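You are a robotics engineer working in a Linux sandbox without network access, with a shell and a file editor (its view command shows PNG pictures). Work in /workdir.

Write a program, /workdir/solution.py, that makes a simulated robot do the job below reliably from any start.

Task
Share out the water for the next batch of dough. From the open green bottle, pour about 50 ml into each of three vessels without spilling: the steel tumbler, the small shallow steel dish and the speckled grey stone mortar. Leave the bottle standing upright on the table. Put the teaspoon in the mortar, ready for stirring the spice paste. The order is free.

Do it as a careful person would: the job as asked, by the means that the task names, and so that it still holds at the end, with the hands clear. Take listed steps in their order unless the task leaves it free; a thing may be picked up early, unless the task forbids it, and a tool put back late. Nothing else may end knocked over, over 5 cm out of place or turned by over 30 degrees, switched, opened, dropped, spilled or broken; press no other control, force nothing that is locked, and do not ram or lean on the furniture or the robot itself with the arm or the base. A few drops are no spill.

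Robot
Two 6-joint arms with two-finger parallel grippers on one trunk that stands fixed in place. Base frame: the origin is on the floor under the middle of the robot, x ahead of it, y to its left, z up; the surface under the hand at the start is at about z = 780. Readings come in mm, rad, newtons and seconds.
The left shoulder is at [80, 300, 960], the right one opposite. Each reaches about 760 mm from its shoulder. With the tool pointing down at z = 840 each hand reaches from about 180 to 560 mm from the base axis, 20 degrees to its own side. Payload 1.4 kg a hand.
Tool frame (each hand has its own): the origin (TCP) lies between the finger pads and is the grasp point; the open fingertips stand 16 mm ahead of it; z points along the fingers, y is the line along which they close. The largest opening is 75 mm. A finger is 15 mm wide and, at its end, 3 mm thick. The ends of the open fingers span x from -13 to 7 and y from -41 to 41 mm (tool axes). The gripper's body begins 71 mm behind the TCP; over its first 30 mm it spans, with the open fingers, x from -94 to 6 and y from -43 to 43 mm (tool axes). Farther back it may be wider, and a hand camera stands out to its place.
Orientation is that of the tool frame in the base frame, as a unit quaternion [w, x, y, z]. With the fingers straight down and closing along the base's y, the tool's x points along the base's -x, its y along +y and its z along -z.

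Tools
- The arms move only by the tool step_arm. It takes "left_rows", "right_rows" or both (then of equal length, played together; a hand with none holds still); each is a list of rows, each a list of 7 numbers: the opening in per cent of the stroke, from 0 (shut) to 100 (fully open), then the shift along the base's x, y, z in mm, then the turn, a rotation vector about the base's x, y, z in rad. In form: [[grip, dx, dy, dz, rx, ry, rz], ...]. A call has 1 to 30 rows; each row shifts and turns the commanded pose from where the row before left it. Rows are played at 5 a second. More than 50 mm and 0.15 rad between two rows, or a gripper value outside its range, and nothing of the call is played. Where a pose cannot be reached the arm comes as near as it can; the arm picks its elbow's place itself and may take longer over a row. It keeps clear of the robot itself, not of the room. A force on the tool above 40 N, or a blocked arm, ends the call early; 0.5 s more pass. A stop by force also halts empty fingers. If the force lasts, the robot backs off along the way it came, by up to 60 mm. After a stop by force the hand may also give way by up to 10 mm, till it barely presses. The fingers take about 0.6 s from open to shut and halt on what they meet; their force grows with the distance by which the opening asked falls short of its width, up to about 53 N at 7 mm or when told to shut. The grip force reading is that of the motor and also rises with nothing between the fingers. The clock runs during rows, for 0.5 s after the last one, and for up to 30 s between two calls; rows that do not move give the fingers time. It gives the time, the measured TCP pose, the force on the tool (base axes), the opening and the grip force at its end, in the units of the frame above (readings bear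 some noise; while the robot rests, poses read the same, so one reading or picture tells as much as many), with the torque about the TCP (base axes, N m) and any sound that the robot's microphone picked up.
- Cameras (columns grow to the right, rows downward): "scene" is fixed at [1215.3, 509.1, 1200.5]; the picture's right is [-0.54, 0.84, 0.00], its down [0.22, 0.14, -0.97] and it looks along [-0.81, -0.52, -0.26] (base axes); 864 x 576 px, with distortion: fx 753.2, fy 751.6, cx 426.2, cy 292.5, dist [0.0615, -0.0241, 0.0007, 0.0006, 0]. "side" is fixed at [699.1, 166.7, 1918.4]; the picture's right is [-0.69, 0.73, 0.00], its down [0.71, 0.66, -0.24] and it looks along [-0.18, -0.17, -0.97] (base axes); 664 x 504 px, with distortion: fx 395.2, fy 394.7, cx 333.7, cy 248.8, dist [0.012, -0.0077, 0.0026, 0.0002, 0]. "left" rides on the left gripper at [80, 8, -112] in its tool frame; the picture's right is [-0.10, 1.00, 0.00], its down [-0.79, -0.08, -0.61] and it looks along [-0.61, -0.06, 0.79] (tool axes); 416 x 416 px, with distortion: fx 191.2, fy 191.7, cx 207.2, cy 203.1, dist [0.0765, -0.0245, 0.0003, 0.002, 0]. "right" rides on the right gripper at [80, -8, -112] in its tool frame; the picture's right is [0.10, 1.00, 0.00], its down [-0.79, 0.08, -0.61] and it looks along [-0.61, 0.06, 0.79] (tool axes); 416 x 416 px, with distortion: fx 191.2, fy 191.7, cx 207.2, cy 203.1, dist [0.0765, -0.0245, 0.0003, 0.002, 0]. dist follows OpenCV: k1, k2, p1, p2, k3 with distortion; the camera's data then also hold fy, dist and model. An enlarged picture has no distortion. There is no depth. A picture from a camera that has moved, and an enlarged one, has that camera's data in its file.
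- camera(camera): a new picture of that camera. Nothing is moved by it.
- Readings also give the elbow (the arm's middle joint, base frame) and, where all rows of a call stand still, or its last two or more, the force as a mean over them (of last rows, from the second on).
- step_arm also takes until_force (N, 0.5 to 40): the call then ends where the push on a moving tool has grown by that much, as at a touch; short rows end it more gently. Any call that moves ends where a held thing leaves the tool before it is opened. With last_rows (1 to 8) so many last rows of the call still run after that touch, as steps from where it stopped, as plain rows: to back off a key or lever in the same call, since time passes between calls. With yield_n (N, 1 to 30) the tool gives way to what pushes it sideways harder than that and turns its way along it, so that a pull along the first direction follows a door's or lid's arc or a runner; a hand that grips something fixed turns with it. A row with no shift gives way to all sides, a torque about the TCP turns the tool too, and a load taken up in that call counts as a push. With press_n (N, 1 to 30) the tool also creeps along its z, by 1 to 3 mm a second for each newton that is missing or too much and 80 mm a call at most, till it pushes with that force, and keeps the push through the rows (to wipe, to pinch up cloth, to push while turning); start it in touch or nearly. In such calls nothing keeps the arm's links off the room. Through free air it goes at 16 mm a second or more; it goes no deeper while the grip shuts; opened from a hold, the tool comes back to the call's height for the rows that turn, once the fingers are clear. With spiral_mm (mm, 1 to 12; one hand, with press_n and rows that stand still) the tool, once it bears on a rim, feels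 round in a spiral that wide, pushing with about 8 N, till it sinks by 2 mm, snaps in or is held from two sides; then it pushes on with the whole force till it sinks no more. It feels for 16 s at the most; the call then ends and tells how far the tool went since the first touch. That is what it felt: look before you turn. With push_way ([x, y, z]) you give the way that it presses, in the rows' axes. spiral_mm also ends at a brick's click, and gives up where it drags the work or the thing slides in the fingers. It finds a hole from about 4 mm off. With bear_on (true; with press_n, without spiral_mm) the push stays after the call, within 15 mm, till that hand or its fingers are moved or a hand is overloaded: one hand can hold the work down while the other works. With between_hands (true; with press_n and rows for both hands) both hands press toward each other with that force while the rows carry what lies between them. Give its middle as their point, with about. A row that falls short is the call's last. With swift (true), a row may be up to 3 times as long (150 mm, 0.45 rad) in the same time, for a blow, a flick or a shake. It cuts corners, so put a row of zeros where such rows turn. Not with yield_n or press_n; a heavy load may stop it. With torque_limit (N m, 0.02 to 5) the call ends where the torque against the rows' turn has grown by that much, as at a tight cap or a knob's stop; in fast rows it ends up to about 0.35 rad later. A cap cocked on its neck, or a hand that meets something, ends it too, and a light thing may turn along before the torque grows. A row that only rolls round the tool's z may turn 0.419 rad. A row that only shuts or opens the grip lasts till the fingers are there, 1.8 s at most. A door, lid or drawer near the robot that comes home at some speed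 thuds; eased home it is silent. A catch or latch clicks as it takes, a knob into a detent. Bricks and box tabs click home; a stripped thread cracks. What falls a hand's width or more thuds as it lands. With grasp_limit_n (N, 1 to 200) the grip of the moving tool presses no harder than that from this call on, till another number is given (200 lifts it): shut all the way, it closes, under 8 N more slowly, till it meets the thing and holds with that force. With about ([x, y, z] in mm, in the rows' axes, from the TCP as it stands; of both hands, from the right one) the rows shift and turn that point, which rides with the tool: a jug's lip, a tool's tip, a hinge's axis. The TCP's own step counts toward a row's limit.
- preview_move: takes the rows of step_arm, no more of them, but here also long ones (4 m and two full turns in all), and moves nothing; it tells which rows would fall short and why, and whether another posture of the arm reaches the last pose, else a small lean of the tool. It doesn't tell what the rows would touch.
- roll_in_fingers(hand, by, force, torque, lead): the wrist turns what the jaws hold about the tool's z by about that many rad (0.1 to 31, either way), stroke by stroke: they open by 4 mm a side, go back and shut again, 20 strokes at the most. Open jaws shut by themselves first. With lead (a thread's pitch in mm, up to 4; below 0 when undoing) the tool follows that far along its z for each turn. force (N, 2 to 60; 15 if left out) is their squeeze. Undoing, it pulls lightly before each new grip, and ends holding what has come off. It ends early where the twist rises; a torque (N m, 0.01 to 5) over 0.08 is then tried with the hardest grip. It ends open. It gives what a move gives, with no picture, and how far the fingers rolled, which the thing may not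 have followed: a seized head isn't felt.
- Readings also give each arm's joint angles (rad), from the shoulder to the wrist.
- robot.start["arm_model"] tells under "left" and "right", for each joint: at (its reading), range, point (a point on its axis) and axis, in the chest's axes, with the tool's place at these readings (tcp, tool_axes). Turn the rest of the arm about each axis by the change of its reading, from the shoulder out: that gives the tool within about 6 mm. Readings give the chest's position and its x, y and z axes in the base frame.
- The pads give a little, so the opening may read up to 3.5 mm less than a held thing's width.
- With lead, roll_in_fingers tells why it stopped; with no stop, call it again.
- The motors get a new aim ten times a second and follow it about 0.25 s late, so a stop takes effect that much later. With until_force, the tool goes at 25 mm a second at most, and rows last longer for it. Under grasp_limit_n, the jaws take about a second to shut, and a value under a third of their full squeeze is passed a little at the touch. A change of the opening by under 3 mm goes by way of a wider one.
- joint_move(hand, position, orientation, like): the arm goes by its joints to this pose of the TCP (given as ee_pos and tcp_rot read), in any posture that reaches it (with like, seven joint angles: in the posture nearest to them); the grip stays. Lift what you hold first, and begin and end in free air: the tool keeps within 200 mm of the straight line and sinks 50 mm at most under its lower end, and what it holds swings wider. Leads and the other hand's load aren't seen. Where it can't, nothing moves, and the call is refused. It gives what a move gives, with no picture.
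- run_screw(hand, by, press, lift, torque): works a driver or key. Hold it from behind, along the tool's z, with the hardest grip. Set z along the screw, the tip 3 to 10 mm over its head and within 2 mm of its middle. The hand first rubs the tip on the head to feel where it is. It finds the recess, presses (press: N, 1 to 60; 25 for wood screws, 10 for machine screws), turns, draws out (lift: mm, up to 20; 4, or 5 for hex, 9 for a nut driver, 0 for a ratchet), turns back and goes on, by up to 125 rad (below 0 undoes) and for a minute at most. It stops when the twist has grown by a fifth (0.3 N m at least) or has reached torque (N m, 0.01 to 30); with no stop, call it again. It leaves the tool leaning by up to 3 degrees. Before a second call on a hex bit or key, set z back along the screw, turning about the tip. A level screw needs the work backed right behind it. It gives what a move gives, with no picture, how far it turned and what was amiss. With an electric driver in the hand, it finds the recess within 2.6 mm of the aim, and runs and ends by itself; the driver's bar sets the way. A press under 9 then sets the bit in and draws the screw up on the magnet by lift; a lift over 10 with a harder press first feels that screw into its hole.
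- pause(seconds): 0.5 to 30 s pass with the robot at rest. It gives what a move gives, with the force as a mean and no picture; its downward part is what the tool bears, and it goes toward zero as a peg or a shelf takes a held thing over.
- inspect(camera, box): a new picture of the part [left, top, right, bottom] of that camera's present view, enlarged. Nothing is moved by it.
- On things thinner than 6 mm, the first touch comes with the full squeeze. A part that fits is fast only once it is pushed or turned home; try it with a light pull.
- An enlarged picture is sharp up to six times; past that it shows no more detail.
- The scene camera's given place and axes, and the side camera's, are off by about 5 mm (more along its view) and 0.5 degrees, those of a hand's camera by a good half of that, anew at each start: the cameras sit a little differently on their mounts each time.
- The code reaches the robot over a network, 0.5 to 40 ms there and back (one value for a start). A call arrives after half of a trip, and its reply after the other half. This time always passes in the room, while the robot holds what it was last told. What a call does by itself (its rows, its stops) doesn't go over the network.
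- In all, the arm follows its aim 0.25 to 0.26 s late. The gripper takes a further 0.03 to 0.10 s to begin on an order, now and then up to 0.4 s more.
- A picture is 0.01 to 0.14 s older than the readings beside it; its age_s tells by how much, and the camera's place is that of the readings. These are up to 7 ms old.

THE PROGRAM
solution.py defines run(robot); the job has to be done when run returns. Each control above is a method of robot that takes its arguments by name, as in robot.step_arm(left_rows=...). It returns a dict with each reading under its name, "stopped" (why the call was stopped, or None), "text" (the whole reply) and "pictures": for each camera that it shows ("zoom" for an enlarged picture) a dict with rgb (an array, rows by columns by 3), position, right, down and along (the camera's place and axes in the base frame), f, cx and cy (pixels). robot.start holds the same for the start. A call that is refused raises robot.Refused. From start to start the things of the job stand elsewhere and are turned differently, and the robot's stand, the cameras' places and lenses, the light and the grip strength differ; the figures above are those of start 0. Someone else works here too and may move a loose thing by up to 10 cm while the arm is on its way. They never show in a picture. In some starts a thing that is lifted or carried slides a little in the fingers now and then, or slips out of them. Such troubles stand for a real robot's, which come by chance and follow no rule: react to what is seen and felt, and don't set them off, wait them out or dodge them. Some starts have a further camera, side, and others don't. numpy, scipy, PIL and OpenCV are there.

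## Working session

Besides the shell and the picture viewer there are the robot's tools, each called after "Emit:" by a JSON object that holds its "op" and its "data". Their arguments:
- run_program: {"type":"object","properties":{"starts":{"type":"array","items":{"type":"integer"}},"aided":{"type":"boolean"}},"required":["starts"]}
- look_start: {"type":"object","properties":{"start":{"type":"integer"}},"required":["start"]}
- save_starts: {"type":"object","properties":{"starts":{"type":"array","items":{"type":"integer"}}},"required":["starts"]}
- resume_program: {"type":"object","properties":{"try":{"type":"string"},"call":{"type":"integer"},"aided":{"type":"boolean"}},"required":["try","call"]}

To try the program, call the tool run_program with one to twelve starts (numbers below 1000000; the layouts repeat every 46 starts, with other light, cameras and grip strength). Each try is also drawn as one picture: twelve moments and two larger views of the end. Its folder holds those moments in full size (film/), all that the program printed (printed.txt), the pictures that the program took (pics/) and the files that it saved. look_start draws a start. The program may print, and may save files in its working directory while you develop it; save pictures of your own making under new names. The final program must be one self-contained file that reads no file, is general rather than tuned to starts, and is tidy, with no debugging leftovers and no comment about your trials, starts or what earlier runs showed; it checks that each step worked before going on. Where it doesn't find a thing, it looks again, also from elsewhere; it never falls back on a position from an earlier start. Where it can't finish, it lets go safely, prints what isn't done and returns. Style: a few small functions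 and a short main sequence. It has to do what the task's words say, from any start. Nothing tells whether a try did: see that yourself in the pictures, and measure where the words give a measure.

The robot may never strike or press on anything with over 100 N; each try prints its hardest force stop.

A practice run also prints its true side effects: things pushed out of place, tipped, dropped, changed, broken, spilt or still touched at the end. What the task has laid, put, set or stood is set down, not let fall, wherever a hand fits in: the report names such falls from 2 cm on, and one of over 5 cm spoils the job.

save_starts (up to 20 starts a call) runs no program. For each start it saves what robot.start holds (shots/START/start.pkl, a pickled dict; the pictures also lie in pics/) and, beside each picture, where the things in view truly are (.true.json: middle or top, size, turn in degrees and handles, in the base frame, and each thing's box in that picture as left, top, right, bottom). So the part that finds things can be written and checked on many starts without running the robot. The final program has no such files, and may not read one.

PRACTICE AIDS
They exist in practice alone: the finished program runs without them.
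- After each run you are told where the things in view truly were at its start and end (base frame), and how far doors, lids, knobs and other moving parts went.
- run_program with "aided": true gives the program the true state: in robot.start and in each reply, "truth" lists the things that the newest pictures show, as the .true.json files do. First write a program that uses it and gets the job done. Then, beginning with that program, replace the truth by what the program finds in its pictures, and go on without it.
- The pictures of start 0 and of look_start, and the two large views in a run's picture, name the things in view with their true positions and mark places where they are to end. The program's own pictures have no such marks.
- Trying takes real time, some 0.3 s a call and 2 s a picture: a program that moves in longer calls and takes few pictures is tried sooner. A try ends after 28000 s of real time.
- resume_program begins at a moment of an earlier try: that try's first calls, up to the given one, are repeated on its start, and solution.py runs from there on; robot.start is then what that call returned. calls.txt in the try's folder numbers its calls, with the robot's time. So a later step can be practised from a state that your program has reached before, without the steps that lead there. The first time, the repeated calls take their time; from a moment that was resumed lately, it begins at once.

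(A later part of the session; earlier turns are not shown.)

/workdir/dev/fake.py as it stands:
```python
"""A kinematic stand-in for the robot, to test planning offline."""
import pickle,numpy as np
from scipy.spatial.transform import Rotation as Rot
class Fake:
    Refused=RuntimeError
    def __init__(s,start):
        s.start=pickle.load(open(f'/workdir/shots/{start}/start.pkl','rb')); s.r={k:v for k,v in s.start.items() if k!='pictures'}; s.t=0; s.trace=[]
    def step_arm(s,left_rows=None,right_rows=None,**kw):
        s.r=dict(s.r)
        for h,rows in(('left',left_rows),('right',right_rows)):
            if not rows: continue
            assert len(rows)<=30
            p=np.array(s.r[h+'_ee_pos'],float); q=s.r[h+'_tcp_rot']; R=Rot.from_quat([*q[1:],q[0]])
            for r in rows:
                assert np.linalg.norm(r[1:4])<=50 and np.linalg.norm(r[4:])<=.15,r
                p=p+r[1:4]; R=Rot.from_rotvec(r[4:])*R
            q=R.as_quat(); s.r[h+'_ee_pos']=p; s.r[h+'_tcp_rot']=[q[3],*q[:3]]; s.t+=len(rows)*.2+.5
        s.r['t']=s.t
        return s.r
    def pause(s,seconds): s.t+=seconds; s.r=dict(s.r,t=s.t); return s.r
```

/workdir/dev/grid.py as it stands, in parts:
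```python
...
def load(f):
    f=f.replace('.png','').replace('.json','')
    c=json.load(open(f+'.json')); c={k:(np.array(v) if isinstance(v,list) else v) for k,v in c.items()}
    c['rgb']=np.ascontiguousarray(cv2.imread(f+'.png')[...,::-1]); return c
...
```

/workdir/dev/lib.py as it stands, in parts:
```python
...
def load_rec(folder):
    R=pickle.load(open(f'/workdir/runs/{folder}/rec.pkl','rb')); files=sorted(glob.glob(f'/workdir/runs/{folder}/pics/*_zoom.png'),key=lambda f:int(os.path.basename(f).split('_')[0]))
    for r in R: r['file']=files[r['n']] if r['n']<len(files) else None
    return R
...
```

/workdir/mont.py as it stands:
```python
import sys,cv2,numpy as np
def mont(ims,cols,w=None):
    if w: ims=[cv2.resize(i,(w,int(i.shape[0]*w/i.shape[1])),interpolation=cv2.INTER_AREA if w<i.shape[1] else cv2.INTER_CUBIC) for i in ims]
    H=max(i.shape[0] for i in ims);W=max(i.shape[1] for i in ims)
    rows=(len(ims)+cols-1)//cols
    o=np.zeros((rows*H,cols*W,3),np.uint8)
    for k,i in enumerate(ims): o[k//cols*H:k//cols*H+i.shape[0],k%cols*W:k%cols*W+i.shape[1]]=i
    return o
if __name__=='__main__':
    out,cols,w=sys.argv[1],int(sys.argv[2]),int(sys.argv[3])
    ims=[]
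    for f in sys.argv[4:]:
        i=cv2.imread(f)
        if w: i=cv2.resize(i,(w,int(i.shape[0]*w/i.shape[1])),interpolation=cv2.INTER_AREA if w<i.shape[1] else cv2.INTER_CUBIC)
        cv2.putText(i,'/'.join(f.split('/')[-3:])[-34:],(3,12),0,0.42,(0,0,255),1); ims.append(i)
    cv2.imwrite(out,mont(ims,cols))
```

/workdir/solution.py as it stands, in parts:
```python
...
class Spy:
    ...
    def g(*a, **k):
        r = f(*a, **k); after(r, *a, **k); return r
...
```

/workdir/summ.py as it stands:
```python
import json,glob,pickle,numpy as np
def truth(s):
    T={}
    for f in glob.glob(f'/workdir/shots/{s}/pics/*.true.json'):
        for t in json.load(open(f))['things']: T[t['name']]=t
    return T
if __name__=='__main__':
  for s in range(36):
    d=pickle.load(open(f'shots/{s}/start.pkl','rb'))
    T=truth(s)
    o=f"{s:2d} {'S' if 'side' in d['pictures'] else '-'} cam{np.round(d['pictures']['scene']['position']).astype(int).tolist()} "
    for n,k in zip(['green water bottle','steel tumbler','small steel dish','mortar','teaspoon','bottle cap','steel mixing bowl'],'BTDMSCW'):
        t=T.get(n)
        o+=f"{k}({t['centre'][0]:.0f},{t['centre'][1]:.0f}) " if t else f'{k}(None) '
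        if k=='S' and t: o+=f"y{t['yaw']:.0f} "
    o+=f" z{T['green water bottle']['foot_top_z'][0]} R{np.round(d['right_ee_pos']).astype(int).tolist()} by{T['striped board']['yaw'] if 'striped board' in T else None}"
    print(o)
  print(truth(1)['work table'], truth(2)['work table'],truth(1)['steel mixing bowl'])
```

View /workdir/v/g.png

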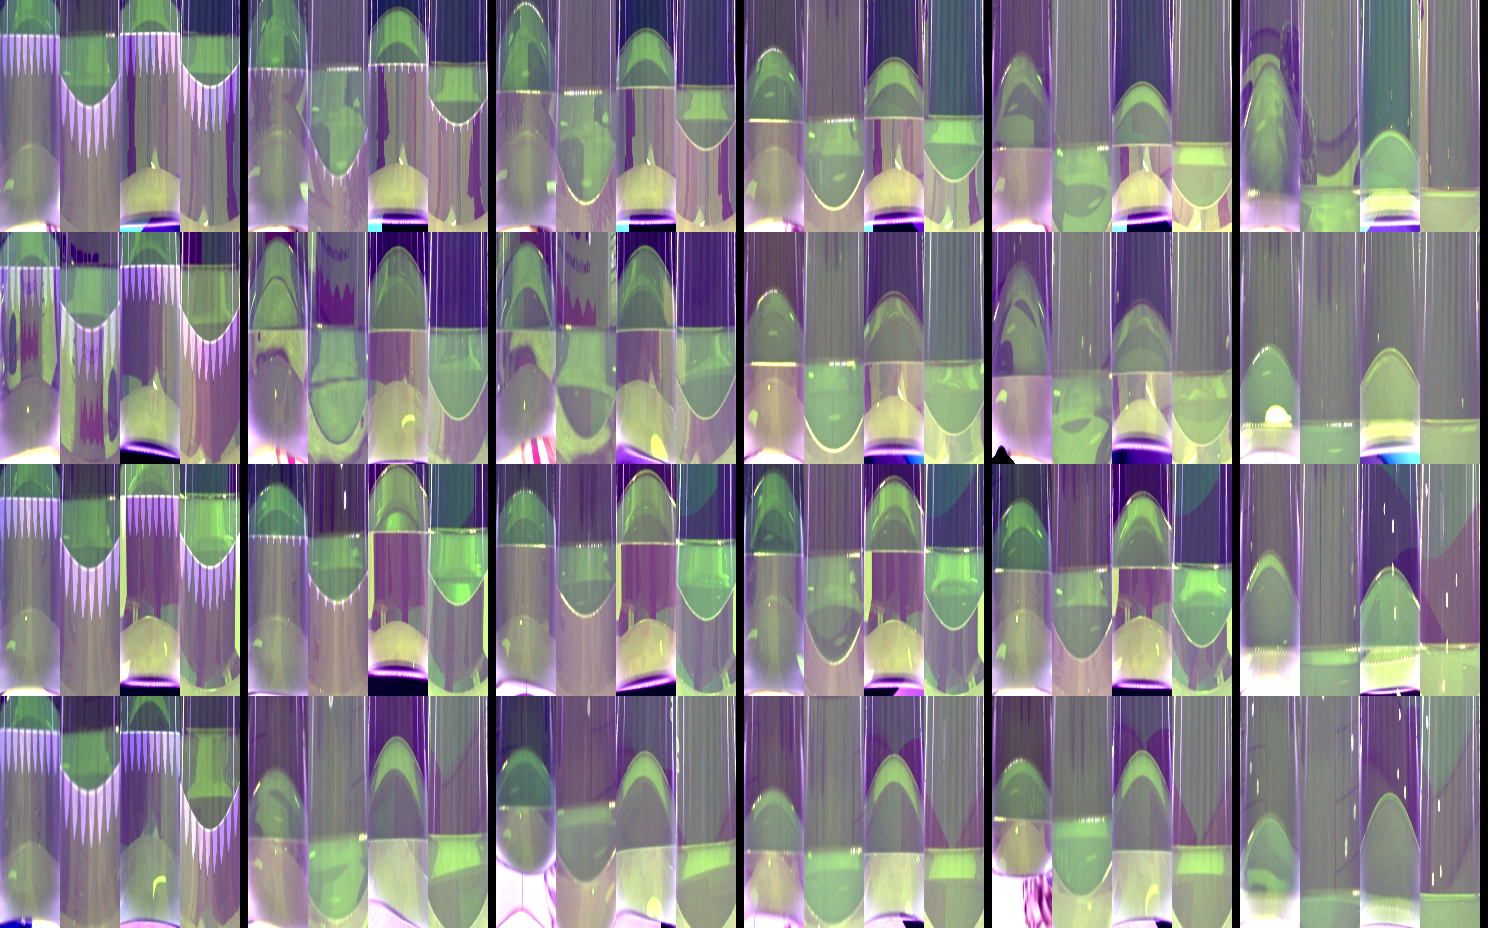

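View /workdir/v/h.png

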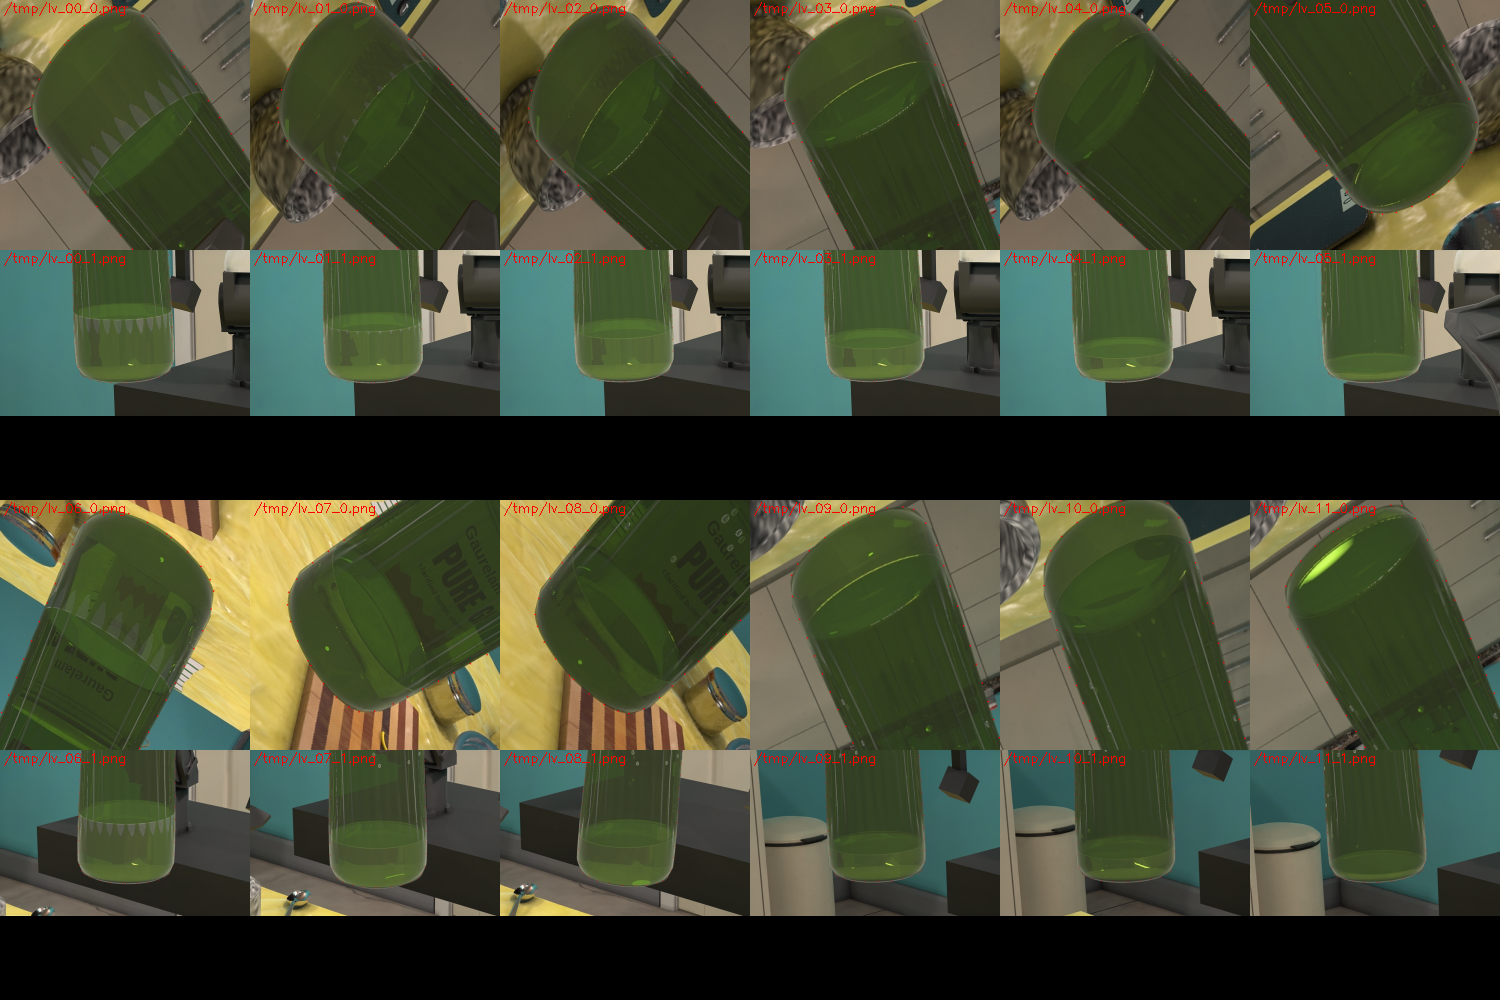

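```bash
cd /workdir && cat > dev/t_level1.py <<'E'
from lib import *
cases=pickle.load(open('/tmp/cases.pkl','rb')); H=np.arange(-2,56,.25)
for k,out in enumerate(cases):
    sc=[]
    for j,o in enumerate(out):
        L=np.log(o+6); ch=ndimage.gaussian_filter1d(L,2.4,axis=0,order=1)*-4   # per mm, below minus above
        far=j%2
        s=np.tanh((ch[...,1] if far else ch[...,0]+ch[...,2]-ch[...,1])/.05).mean(1)
        sc.append(s)
    sc=np.array(sc); m=H>3.5
    def top(s):
        s=s[m]; i=s.argmax(); o=s[np.abs(H[m]-H[m][i])>2.5].max(); return f'{H[m][i]:5.1f}({s[i]:.2f}/{o:.2f})'
    print(k,*[top(s) for s in sc],'|',top(sc[:2].mean(0)),top(sc[2:].mean(0)),'|',top(sc.mean(0)))
E
UPTO=e python3 dev/t_level1.py
```

```text
0  47.5(0.98/0.68)  47.2(0.90/0.20)  48.0(0.99/0.46)  46.8(0.94/0.20) |  47.2(0.94/0.37)  47.5(0.91/0.27) |  47.2(0.92/0.32)
1  39.0(0.96/0.82)  39.0(0.86/0.20)  40.2(0.95/0.53)  40.2(0.86/0.22) |  39.0(0.91/0.46)  40.2(0.91/0.29) |  39.8(0.82/0.37)
2  33.2(0.99/0.81)  33.0(0.88/0.22)  34.5(0.97/0.56)  34.8(0.87/0.38) |  33.0(0.93/0.39)  34.5(0.91/0.30) |  34.0(0.82/0.30)
3  26.0(0.99/0.76)  26.0(0.90/0.24)  26.8(0.98/0.54)  27.0(0.84/0.35) |  26.0(0.95/0.48)  27.0(0.91/0.30) |  26.5(0.89/0.36)
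4  18.8(0.99/0.85)  19.0(0.85/0.21)  20.0(0.97/0.58)  20.5(0.91/0.55) |  19.0(0.92/0.46)  20.2(0.93/0.28) |  19.8(0.85/0.37)
5   5.5(0.95/0.59)   8.0(0.74/0.34)   7.0(0.96/0.49)   8.0(0.92/0.06) |   8.0(0.70/0.56)   7.8(0.84/0.27) |   8.0(0.76/0.39)
6  47.5(0.97/0.76)  46.5(0.94/0.31)  47.5(0.99/0.69)  48.0(0.84/0.46) |  47.0(0.94/0.53)  47.8(0.91/0.40) |  47.5(0.90/0.46)
7  31.5(0.91/0.91)  30.8(0.68/0.62)  31.5(0.97/0.34)  32.2(0.97/0.53) |  31.5(0.75/0.38)  31.8(0.96/0.20) |  31.5(0.85/0.27)
8  31.5(0.88/0.73)  30.5(0.71/0.50)  31.8(0.96/0.28)  32.2(0.94/0.49) |  31.2(0.75/0.56)  31.8(0.94/0.18) |  31.5(0.81/0.36)
9  23.2(0.99/0.76)  23.2(0.90/0.18)  23.5(0.97/0.57)  22.2(0.87/0.34) |  23.2(0.94/0.42)  23.8(0.89/0.34) |  23.8(0.88/0.35)
10  19.8(0.99/0.86)  21.5(0.57/0.44)  21.0(0.98/0.94)  19.8(0.87/0.25) |  19.5(0.72/0.54)  20.8(0.84/0.59) |  20.5(0.74/0.46)
11   4.2(0.72/0.55)   8.8(0.86/0.09)   8.0(0.95/0.43)   9.2(0.97/0.17) |   8.0(0.55/0.37)   9.0(0.92/0.19) |   8.8(0.67/0.28)
12  47.5(0.98/0.58)  47.5(0.86/0.25)  48.2(0.96/0.79)  48.8(0.95/0.55) |  47.5(0.92/0.32)  48.5(0.95/0.52) |  48.2(0.84/0.41)
13  38.0(0.96/0.23)  38.0(0.90/0.21)   5.2(0.97/0.96)  40.0(0.98/0.48) |  38.0(0.93/0.14)  39.5(0.95/0.56) |  39.0(0.77/0.35)
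14  35.8(0.96/0.70)  35.8(0.89/0.19)  36.5(0.95/0.67)  37.2(0.99/0.52) |  35.8(0.92/0.39)  36.8(0.95/0.45) |  36.5(0.89/0.42)
15  33.5(0.97/0.75)  33.2(0.75/0.26)  34.5(0.92/0.66)  35.2(0.96/0.61) |  33.2(0.84/0.37)  34.8(0.90/0.41) |  34.5(0.79/0.39)
16  29.5(0.98/0.66)  29.5(0.74/0.24)  30.2(0.95/0.76)  31.0(0.98/0.54) |  29.5(0.86/0.35)  30.5(0.95/0.50) |  30.2(0.83/0.40)
17   9.2(0.92/0.87)   9.8(0.80/0.08)  10.5(0.91/0.80)  11.2(0.99/0.37) |   9.8(0.86/0.40)  10.5(0.93/0.40) |  10.5(0.85/0.35)
18  47.8(0.99/0.62)  47.0(0.78/0.25)  47.2(0.96/0.57)  48.0(0.78/0.43) |  47.5(0.88/0.34)  47.8(0.84/0.30) |  47.5(0.85/0.32)
19  20.2(0.96/0.19)  20.8(0.76/0.36)  20.0(0.98/0.67)  21.5(0.97/0.59) |  20.8(0.83/0.21)  20.8(0.83/0.38) |  20.8(0.83/0.23)
20  28.2(0.98/0.89)  28.8(0.83/0.50)  18.0(0.88/0.59)  19.0(0.90/0.48) |  28.8(0.89/0.57)  18.2(0.81/0.35) |  18.0(0.50/0.44)
21  17.2(0.98/0.67)  17.5(0.88/0.42)  16.8(0.98/0.61)  18.0(0.98/0.59) |  17.2(0.93/0.36)  17.2(0.88/0.31) |  17.2(0.91/0.33)
22  25.2(0.98/0.88)  25.0(0.90/0.53)  17.2(0.98/0.65)  18.8(0.98/0.65) |  25.2(0.94/0.43)  17.8(0.83/0.31) |  16.8(0.48/0.44)
23   5.2(0.97/0.49)   7.2(0.70/0.08)   4.2(0.90/0.17)   6.5(0.99/0.11) |   6.8(0.81/0.22)   6.0(0.55/0.08) |   6.0(0.64/0.12)
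```

```bash
cd /workdir && cat dev/e7.py dev/t_cal2.py; UPTO=e python3 - <<'E'
import sys; sys.path.insert(0,'dev')
from lib import *
R=load_rec('011_start3')
for k,r in enumerate(R[:32]): print(k,r['n'],round(r['t']),r['name'],r['by'][-2:],'joints' in r, r['pic']['f'].__round__(), r['pixel'].__round__(1))
C=pickle.load(open('runs/011_start3/calib.pkl','rb')); print(len(C),C[0].keys()); T=pickle.load(open('runs/011_start3/truefit.pkl','rb')); print({k:np.shape(v) for k,v in T.items()})
E
```

```text
def run(robot):
    kitchen = Kitchen(robot)
    for arm in kitchen.arms:
        rise(arm)
    kitchen.need("bottle", "mortar", "dish", "tumbler")
    arm = max(kitchen.arms, key=lambda arm: fitness_to_pour(kitchen, arm, "mortar"))
    attempt(kitchen, "take", take_bottle, arm)
    kitchen.park(kitchen.other(arm))
    arm.jaws(0, grasp_limit_n=200)
    rng = np.random.default_rng(1); n = 6000
    poses = (shift(rng.uniform(280, 680, n), arm.side * rng.uniform(-150, 620, n), rng.uniform(880, 1100, n)) @ turn("z", rng.uniform(-180, 180, n))
             @ turn("y", rng.choice([0, 40, 72, 72, 72], n)) @ turn("z", rng.uniform(-180, 180, n)) @ shift(z=-127))
    tools = poses @ inv(arm.bottle)
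    good = ease(arm.side, tools[:, None], kitchen.blocks(), place_balls(arm.bottle, BOTTLE_BALLS)) > 30
    joints = list(joints_for(arm.side, tools[good])[:48]); order = [joints.pop(0)]
    while joints:
        order.append(joints.pop(int(np.argmin([norm(j - order[-1]) for j in joints]))))
    out = []
    for j in order + order[::-6]:
        try:
            kitchen.go(arm, j); arm.settle(4)
        except Trouble as t:
            print(t); continue
        kitchen.picture(arm)
        kitchen.picture(None, place(arm.tool @ arm.bottle, [(0, 0, 127)])[0], 160)
        out.append(dict(name=arm.name, raw=arm.joints - arm.offset, offset=arm.offset, read=arm.reading[arm.name + "_joint angles"], bottle=arm.bottle, mount=arm.mount, n=STATE['n'], fresh=STATE.get('fresh'),
                        truth=TRUTH[NAMES['bottle']], force=arm.reading[arm.name + "_force"], opening=arm.opening, grip=arm.reading[arm.name + "_gripper_force"], command=arm.command))
        pickle.dump(out, open('calib.pkl', 'wb'))
from t_cal1 import *
def fit2(folder):
    C=pickle.load(open(f'/workdir/runs/{folder}/calib.pkl','rb')); C=[c for c in C if NAMES['bottle'] in c['fresh']]; side=1 if C[0]['name']=='left' else -1
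    Q=np.array([c['raw'] for c in C]); cen=np.array([c['truth']['centre'] for c in C]); tl=np.array([c['truth']['tilt'] for c in C]); tq=torques(side,Q,.22); n=len(C)
    def model(x):
        off,base,flex,hand,st=x[:6]*3,x[6:12]*[20,20,20,1,1,.01],x[12:18],x[18:24]*[20,20,20,2,2,0],np.cumsum(x[24:].reshape(n,3),0)
        S=shift(60,0,960); T=S@nudge(base)@inv(S)@link_poses(side,Q+off+flex*tq)[3]
        return T@shift(st[:,0],0,st[:,1])@turn('y',st[:,2])@C[0]['bottle']@shift(z=127)@nudge(hand),off,base,flex,st
    w=np.full(3*n,.3)
    def res(x):
        P=model(x)[0]; return np.r_[((P[:,:3,3]-cen)/.6).ravel(),np.where(tl>10,(tilt(P)-tl)/.35,0),x[:24],x[24:]*w]
    x=np.zeros(24+3*n)
    for it in range(7):
        x=least_squares(res,x,max_nfev=6).x; w=np.repeat(1/np.sqrt(.002+.5*(x[24:].reshape(n,3)**2).sum(1)),3)*1.5
    P,off,base,flex,st=model(x); r=res(x)
    print(folder,C[0]['name'],n,'rms',r[:3*n].reshape(-1,3).std(0)*.6,'tilt',r[3*n:4*n][tl>10].std()*.35,'\n off',off,'survey',C[0]['offset'],'\n base',base,'flex',flex, 'opening',[c['opening'] for c in C[::8]])
    d=np.diff(st,axis=0); print(' slides',[(int(i+1),d[i].round(1).tolist()) for i in np.nonzero(norm(d,axis=1)>1)[0]])
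    pickle.dump(dict(P=P@shift(z=-127),n=[c['n'] for c in C],off=off,base=base,st=st),open(f'/workdir/runs/{folder}/truefit.pkl','wb'))
for f in sys.argv[1:]: fit2(f)
0 0 10 right ['survey', 'look_round'] False 201 1
1 1 12 right ['survey', 'look_round'] False 201 1
2 2 17 right ['survey', 'look_round'] False 201 1
3 3 20 right ['survey', 'look_round'] False 201 1
4 4 26 left ['survey', 'look_round'] False 201 1
5 5 27 left ['survey', 'look_round'] False 201 1
6 6 32 left ['survey', 'look_round'] False 201 1
7 7 35 left ['survey', 'look_round'] False 201 1
8 8 39 scene ['survey', 'look_round'] False 671 1.3
9 9 54 right ['g', 'examine'] False 201 1.6
10 10 54 scene ['g', 'examine'] False 1265 1.7
11 11 56 right ['g', 'examine'] False 222 1.4
12 12 56 scene ['g', 'examine'] False 1261 1.7
13 13 58 right ['g', 'examine'] False 201 1.5
14 14 58 scene ['g', 'examine'] False 1265 1.7
15 15 69 right ['g', 'examine'] False 201 1.6
16 16 69 scene ['g', 'examine'] False 1233 1.7
17 17 79 right ['g', 'examine'] False 201 1.6
18 18 79 scene ['g', 'examine'] False 1261 1.7
19 19 82 right ['g', 'examine'] False 222 1.4
20 20 82 scene ['g', 'examine'] False 1261 1.7
21 21 84 right ['g', 'examine'] False 201 1.5
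22 22 84 scene ['g', 'examine'] False 1265 1.7
23 23 101 right ['run', 'run'] False 201 1
24 24 101 scene ['run', 'run'] False 1585 2.3
25 25 103 right ['run', 'run'] False 201 1
26 26 103 scene ['run', 'run'] False 1649 2.3
27 27 107 right ['run', 'run'] False 201 1
28 28 107 scene ['run', 'run'] False 1367 2.3
29 29 110 right ['run', 'run'] False 201 1
30 30 110 scene ['run', 'run'] False 1494 2.3
31 31 113 right ['run', 'run'] False 201 1
56 dict_keys(['name', 'raw', 'offset', 'read', 'bottle', 'mount', 'n', 'fresh', 'truth', 'force', 'opening', 'grip', 'command'])
{'P': (56, 4, 4), 'n': (56,), 'off': (6,), 'base': (6,), 'st': (56, 3)}
```

```bash
cd /workdir && UPTO=e python3 - <<'E'
import sys; sys.path.insert(0,'dev')
from lib import *
ims=[]
for f in ('010_start0','010_start1','010_start3','010_start35'):
    R=load_rec(f)
    for r in R:
        if r['by'][-1]=='check_spoon': ims.append(cv2.resize(cv2.imread(r['file']),(400,400))); print(f,r['name'],r['truth']['teaspoon'],r['truth']['mortar']['centre'])
cv2.imwrite('v/g.png',mont(ims,3))
E
```

```text
010_start0 right {'name': 'teaspoon', 'centre': [446.0, -471.0, 859.0], 'size': [140.0, 29.0, 14.0], 'yaw': 86.0, 'tilt': 54, 'foot_top_z': [798.0, 921.0], 'handles': [[446.0, -483.0, 875.0]]} [457.0, -432.0, 825.0]
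010_start0 left {'name': 'teaspoon', 'centre': [446.0, -471.0, 859.0], 'size': [140.0, 29.0, 14.0], 'yaw': 86.0, 'tilt': 54, 'foot_top_z': [798.0, 921.0], 'handles': [[446.0, -483.0, 875.0]]} [457.0, -432.0, 825.0]
010_start0 scene {'name': 'teaspoon', 'centre': [446.0, -471.0, 859.0], 'size': [140.0, 29.0, 14.0], 'yaw': 86.0, 'tilt': 54, 'foot_top_z': [798.0, 921.0], 'handles': [[446.0, -483.0, 875.0]]} [457.0, -432.0, 825.0]
010_start1 right {'name': 'teaspoon', 'centre': [480.0, -267.0, 853.0], 'size': [140.0, 29.0, 14.0], 'yaw': 82.0, 'tilt': 45, 'foot_top_z': [798.0, 908.0], 'handles': [[479.0, -280.0, 866.0]]} [465.0, -240.0, 825.0]
010_start1 left {'name': 'teaspoon', 'centre': [480.0, -267.0, 853.0], 'size': [140.0, 29.0, 14.0], 'yaw': 82.0, 'tilt': 45, 'foot_top_z': [798.0, 908.0], 'handles': [[479.0, -280.0, 866.0]]} [465.0, -240.0, 825.0]
010_start1 scene {'name': 'teaspoon', 'centre': [480.0, -267.0, 853.0], 'size': [140.0, 29.0, 14.0], 'yaw': 82.0, 'tilt': 45, 'foot_top_z': [798.0, 908.0], 'handles': [[479.0, -280.0, 866.0]]} [465.0, -240.0, 825.0]
010_start3 right {'name': 'teaspoon', 'centre': [382.0, -491.0, 858.0], 'size': [140.0, 29.0, 14.0], 'yaw': 73.0, 'tilt': 51, 'foot_top_z': [798.0, 917.0], 'handles': [[379.0, -503.0, 873.0]]} [402.0, -458.0, 825.0]
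010_start3 left {'name': 'teaspoon', 'centre': [382.0, -491.0, 858.0], 'size': [140.0, 29.0, 14.0], 'yaw': 73.0, 'tilt': 51, 'foot_top_z': [798.0, 917.0], 'handles': [[379.0, -503.0, 873.0]]} [402.0, -458.0, 825.0]
010_start3 scene {'name': 'teaspoon', 'centre': [382.0, -491.0, 858.0], 'size': [140.0, 29.0, 14.0], 'yaw': 73.0, 'tilt': 51, 'foot_top_z': [798.0, 917.0], 'handles': [[379.0, -503.0, 873.0]]} [402.0, -458.0, 825.0]
```

View /workdir/v/g.png

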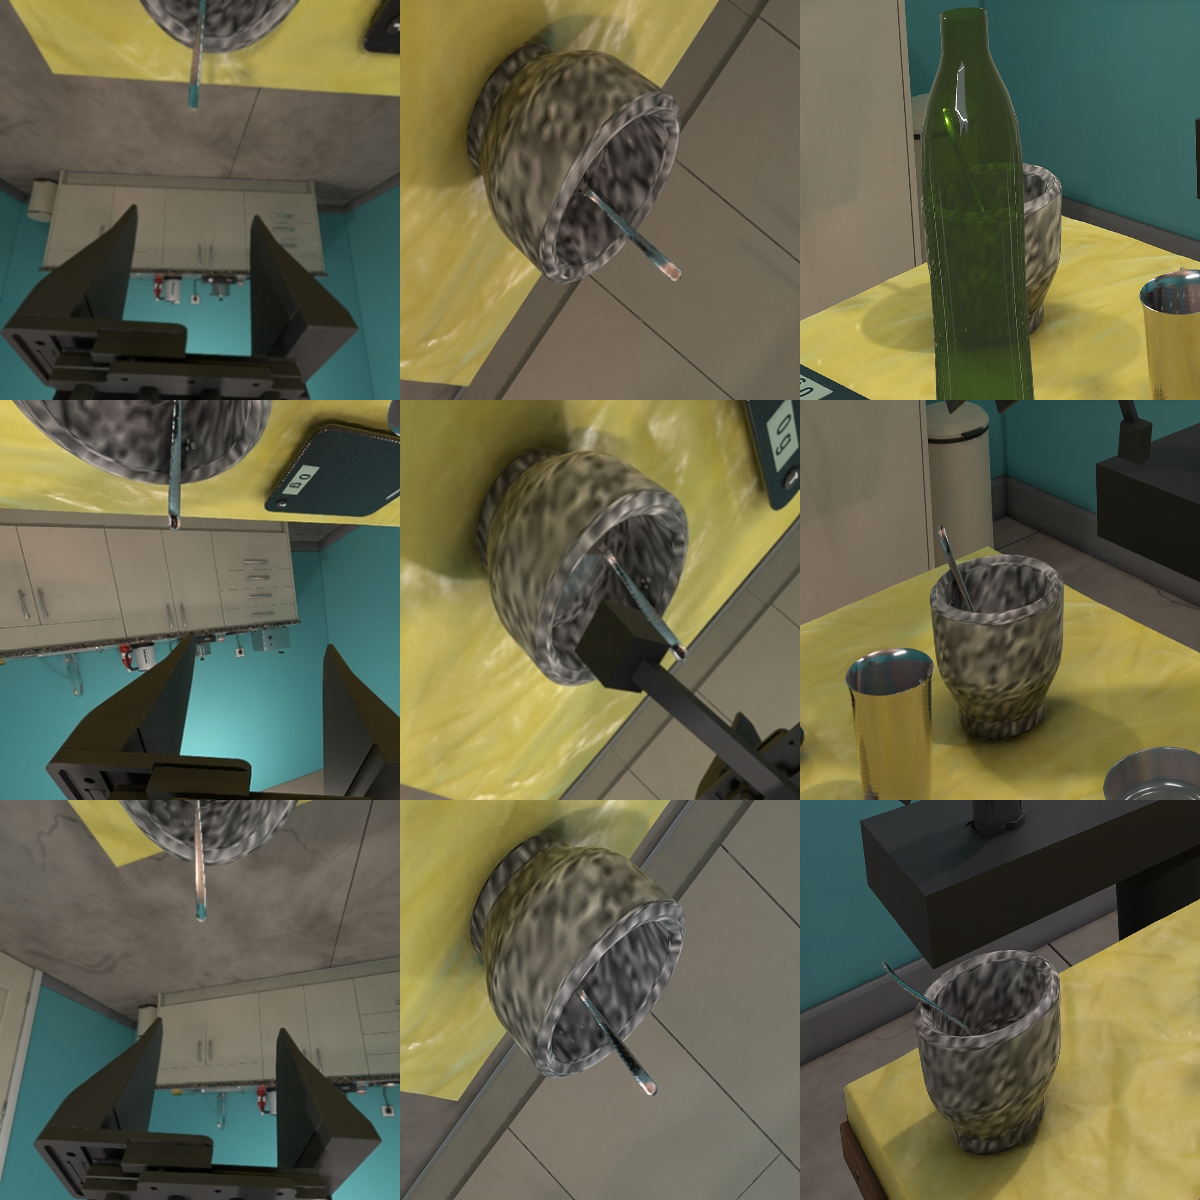

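```bash
cd /workdir && UPTO=e python3 - <<'E'
import sys; sys.path.insert(0,'dev')
from lib import *
for f in ('011_start3','011_start46'):
    T=pickle.load(open(f'runs/{f}/truefit.pkl','rb')); st=T['st']; d=np.diff(st,axis=0)
    print(f,[(int(i+1),st[i+1].round(0).tolist()) for i in np.nonzero(norm(d,axis=1)>1.5)[0]])
E
for s in 1 3 35; do echo $s; grep -E "gauge|aim" runs/010_start$s/log.txt | sed -E 's/^([0-9]+ [a-z]+).*(grip \[[^]]*\]).*/\1 \2/' | tr '\n' ';'; echo; done
```

```text
011_start3 [(10, [3.0, -6.0, -2.0]), (15, [5.0, -10.0, -2.0]), (16, [11.0, -15.0, 5.0])]
011_start46 [(9, [3.0, -0.0, 0.0]), (12, [4.0, -0.0, -2.0]), (15, [4.0, 1.0, -6.0]), (21, [18.0, 4.0, -6.0]), (22, [23.0, 4.0, -6.0]), (25, [23.0, 6.0, -11.0]), (33, [24.0, 8.0, -12.0]), (38, [24.0, 9.0, -16.0]), (41, [25.0, 12.0, -18.0]), (43, [35.0, 13.0, -14.0]), (46, [37.0, 14.0, -16.0]), (47, [40.0, 14.0, -15.0]), (49, [44.0, 16.0, -14.0]), (51, [47.0, 20.0, -17.0]), (52, [45.0, 26.0, -22.0]), (54, [45.0, 33.0, -27.0]), (55, [48.0, 32.0, -25.0])]
1
78 gauge grip [ 0.4 -1.5  1.6];93 aim grip [16.1 -5.4  4.7];114 gauge grip [0.  3.  2.7];125 aim grip [10.4 11.  -6.9];145 gauge grip [-4.1  4.6  8.7];198 aim grip [1.4 0.7 4.3];217 gauge grip [-1.9 -1.1  4. ];226 aim grip [-7.1  0.9  2.9];243 gauge grip [-11.5  -1.4   1.1];252 aim grip [-20.3   0.3  -3.6];273 gauge grip [-17.6  -3.1   1.4];
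3
105 gauge grip [-3.1 -1.2 12.7];115 aim grip [ -7.3 -11.1   7. ];132 gauge grip [-3.2  0.4 13.9];142 aim grip [-2.1  2.1 -5.2];162 gauge grip [-5.7  0.1 15.9];175 aim grip [ 0.   9.9 11.1];194 gauge grip [-7.2  0.1 16.4];205 aim grip [-10.6 -10.1  12.1];225 gauge grip [-12.2   1.6  17.4];237 aim grip [-10.6  13.9  10.4];259 gauge grip [-11.4   1.5  16.3];
35
80 gauge grip [ 7.1 -7.4 -8.8];90 aim grip [  6.5  -6.2 -10.7];108 gauge grip [  3.7  -6.1 -13.4];119 aim grip [-17.9  -0.8 -16.4];137 gauge grip [ -0.5  -3.1 -14. ];147 aim grip [-12.6  -9.3 -21.5];165 gauge grip [ -3.3  -9.6 -15.5];177 aim grip [-17.8  -6.2 -20.1];196 gauge grip [ -7.9  -6.9 -10.5];206 aim grip [-13.6 -12.1  -5.8];230 gauge grip [ -4.8  -8.4 -15.5];
```

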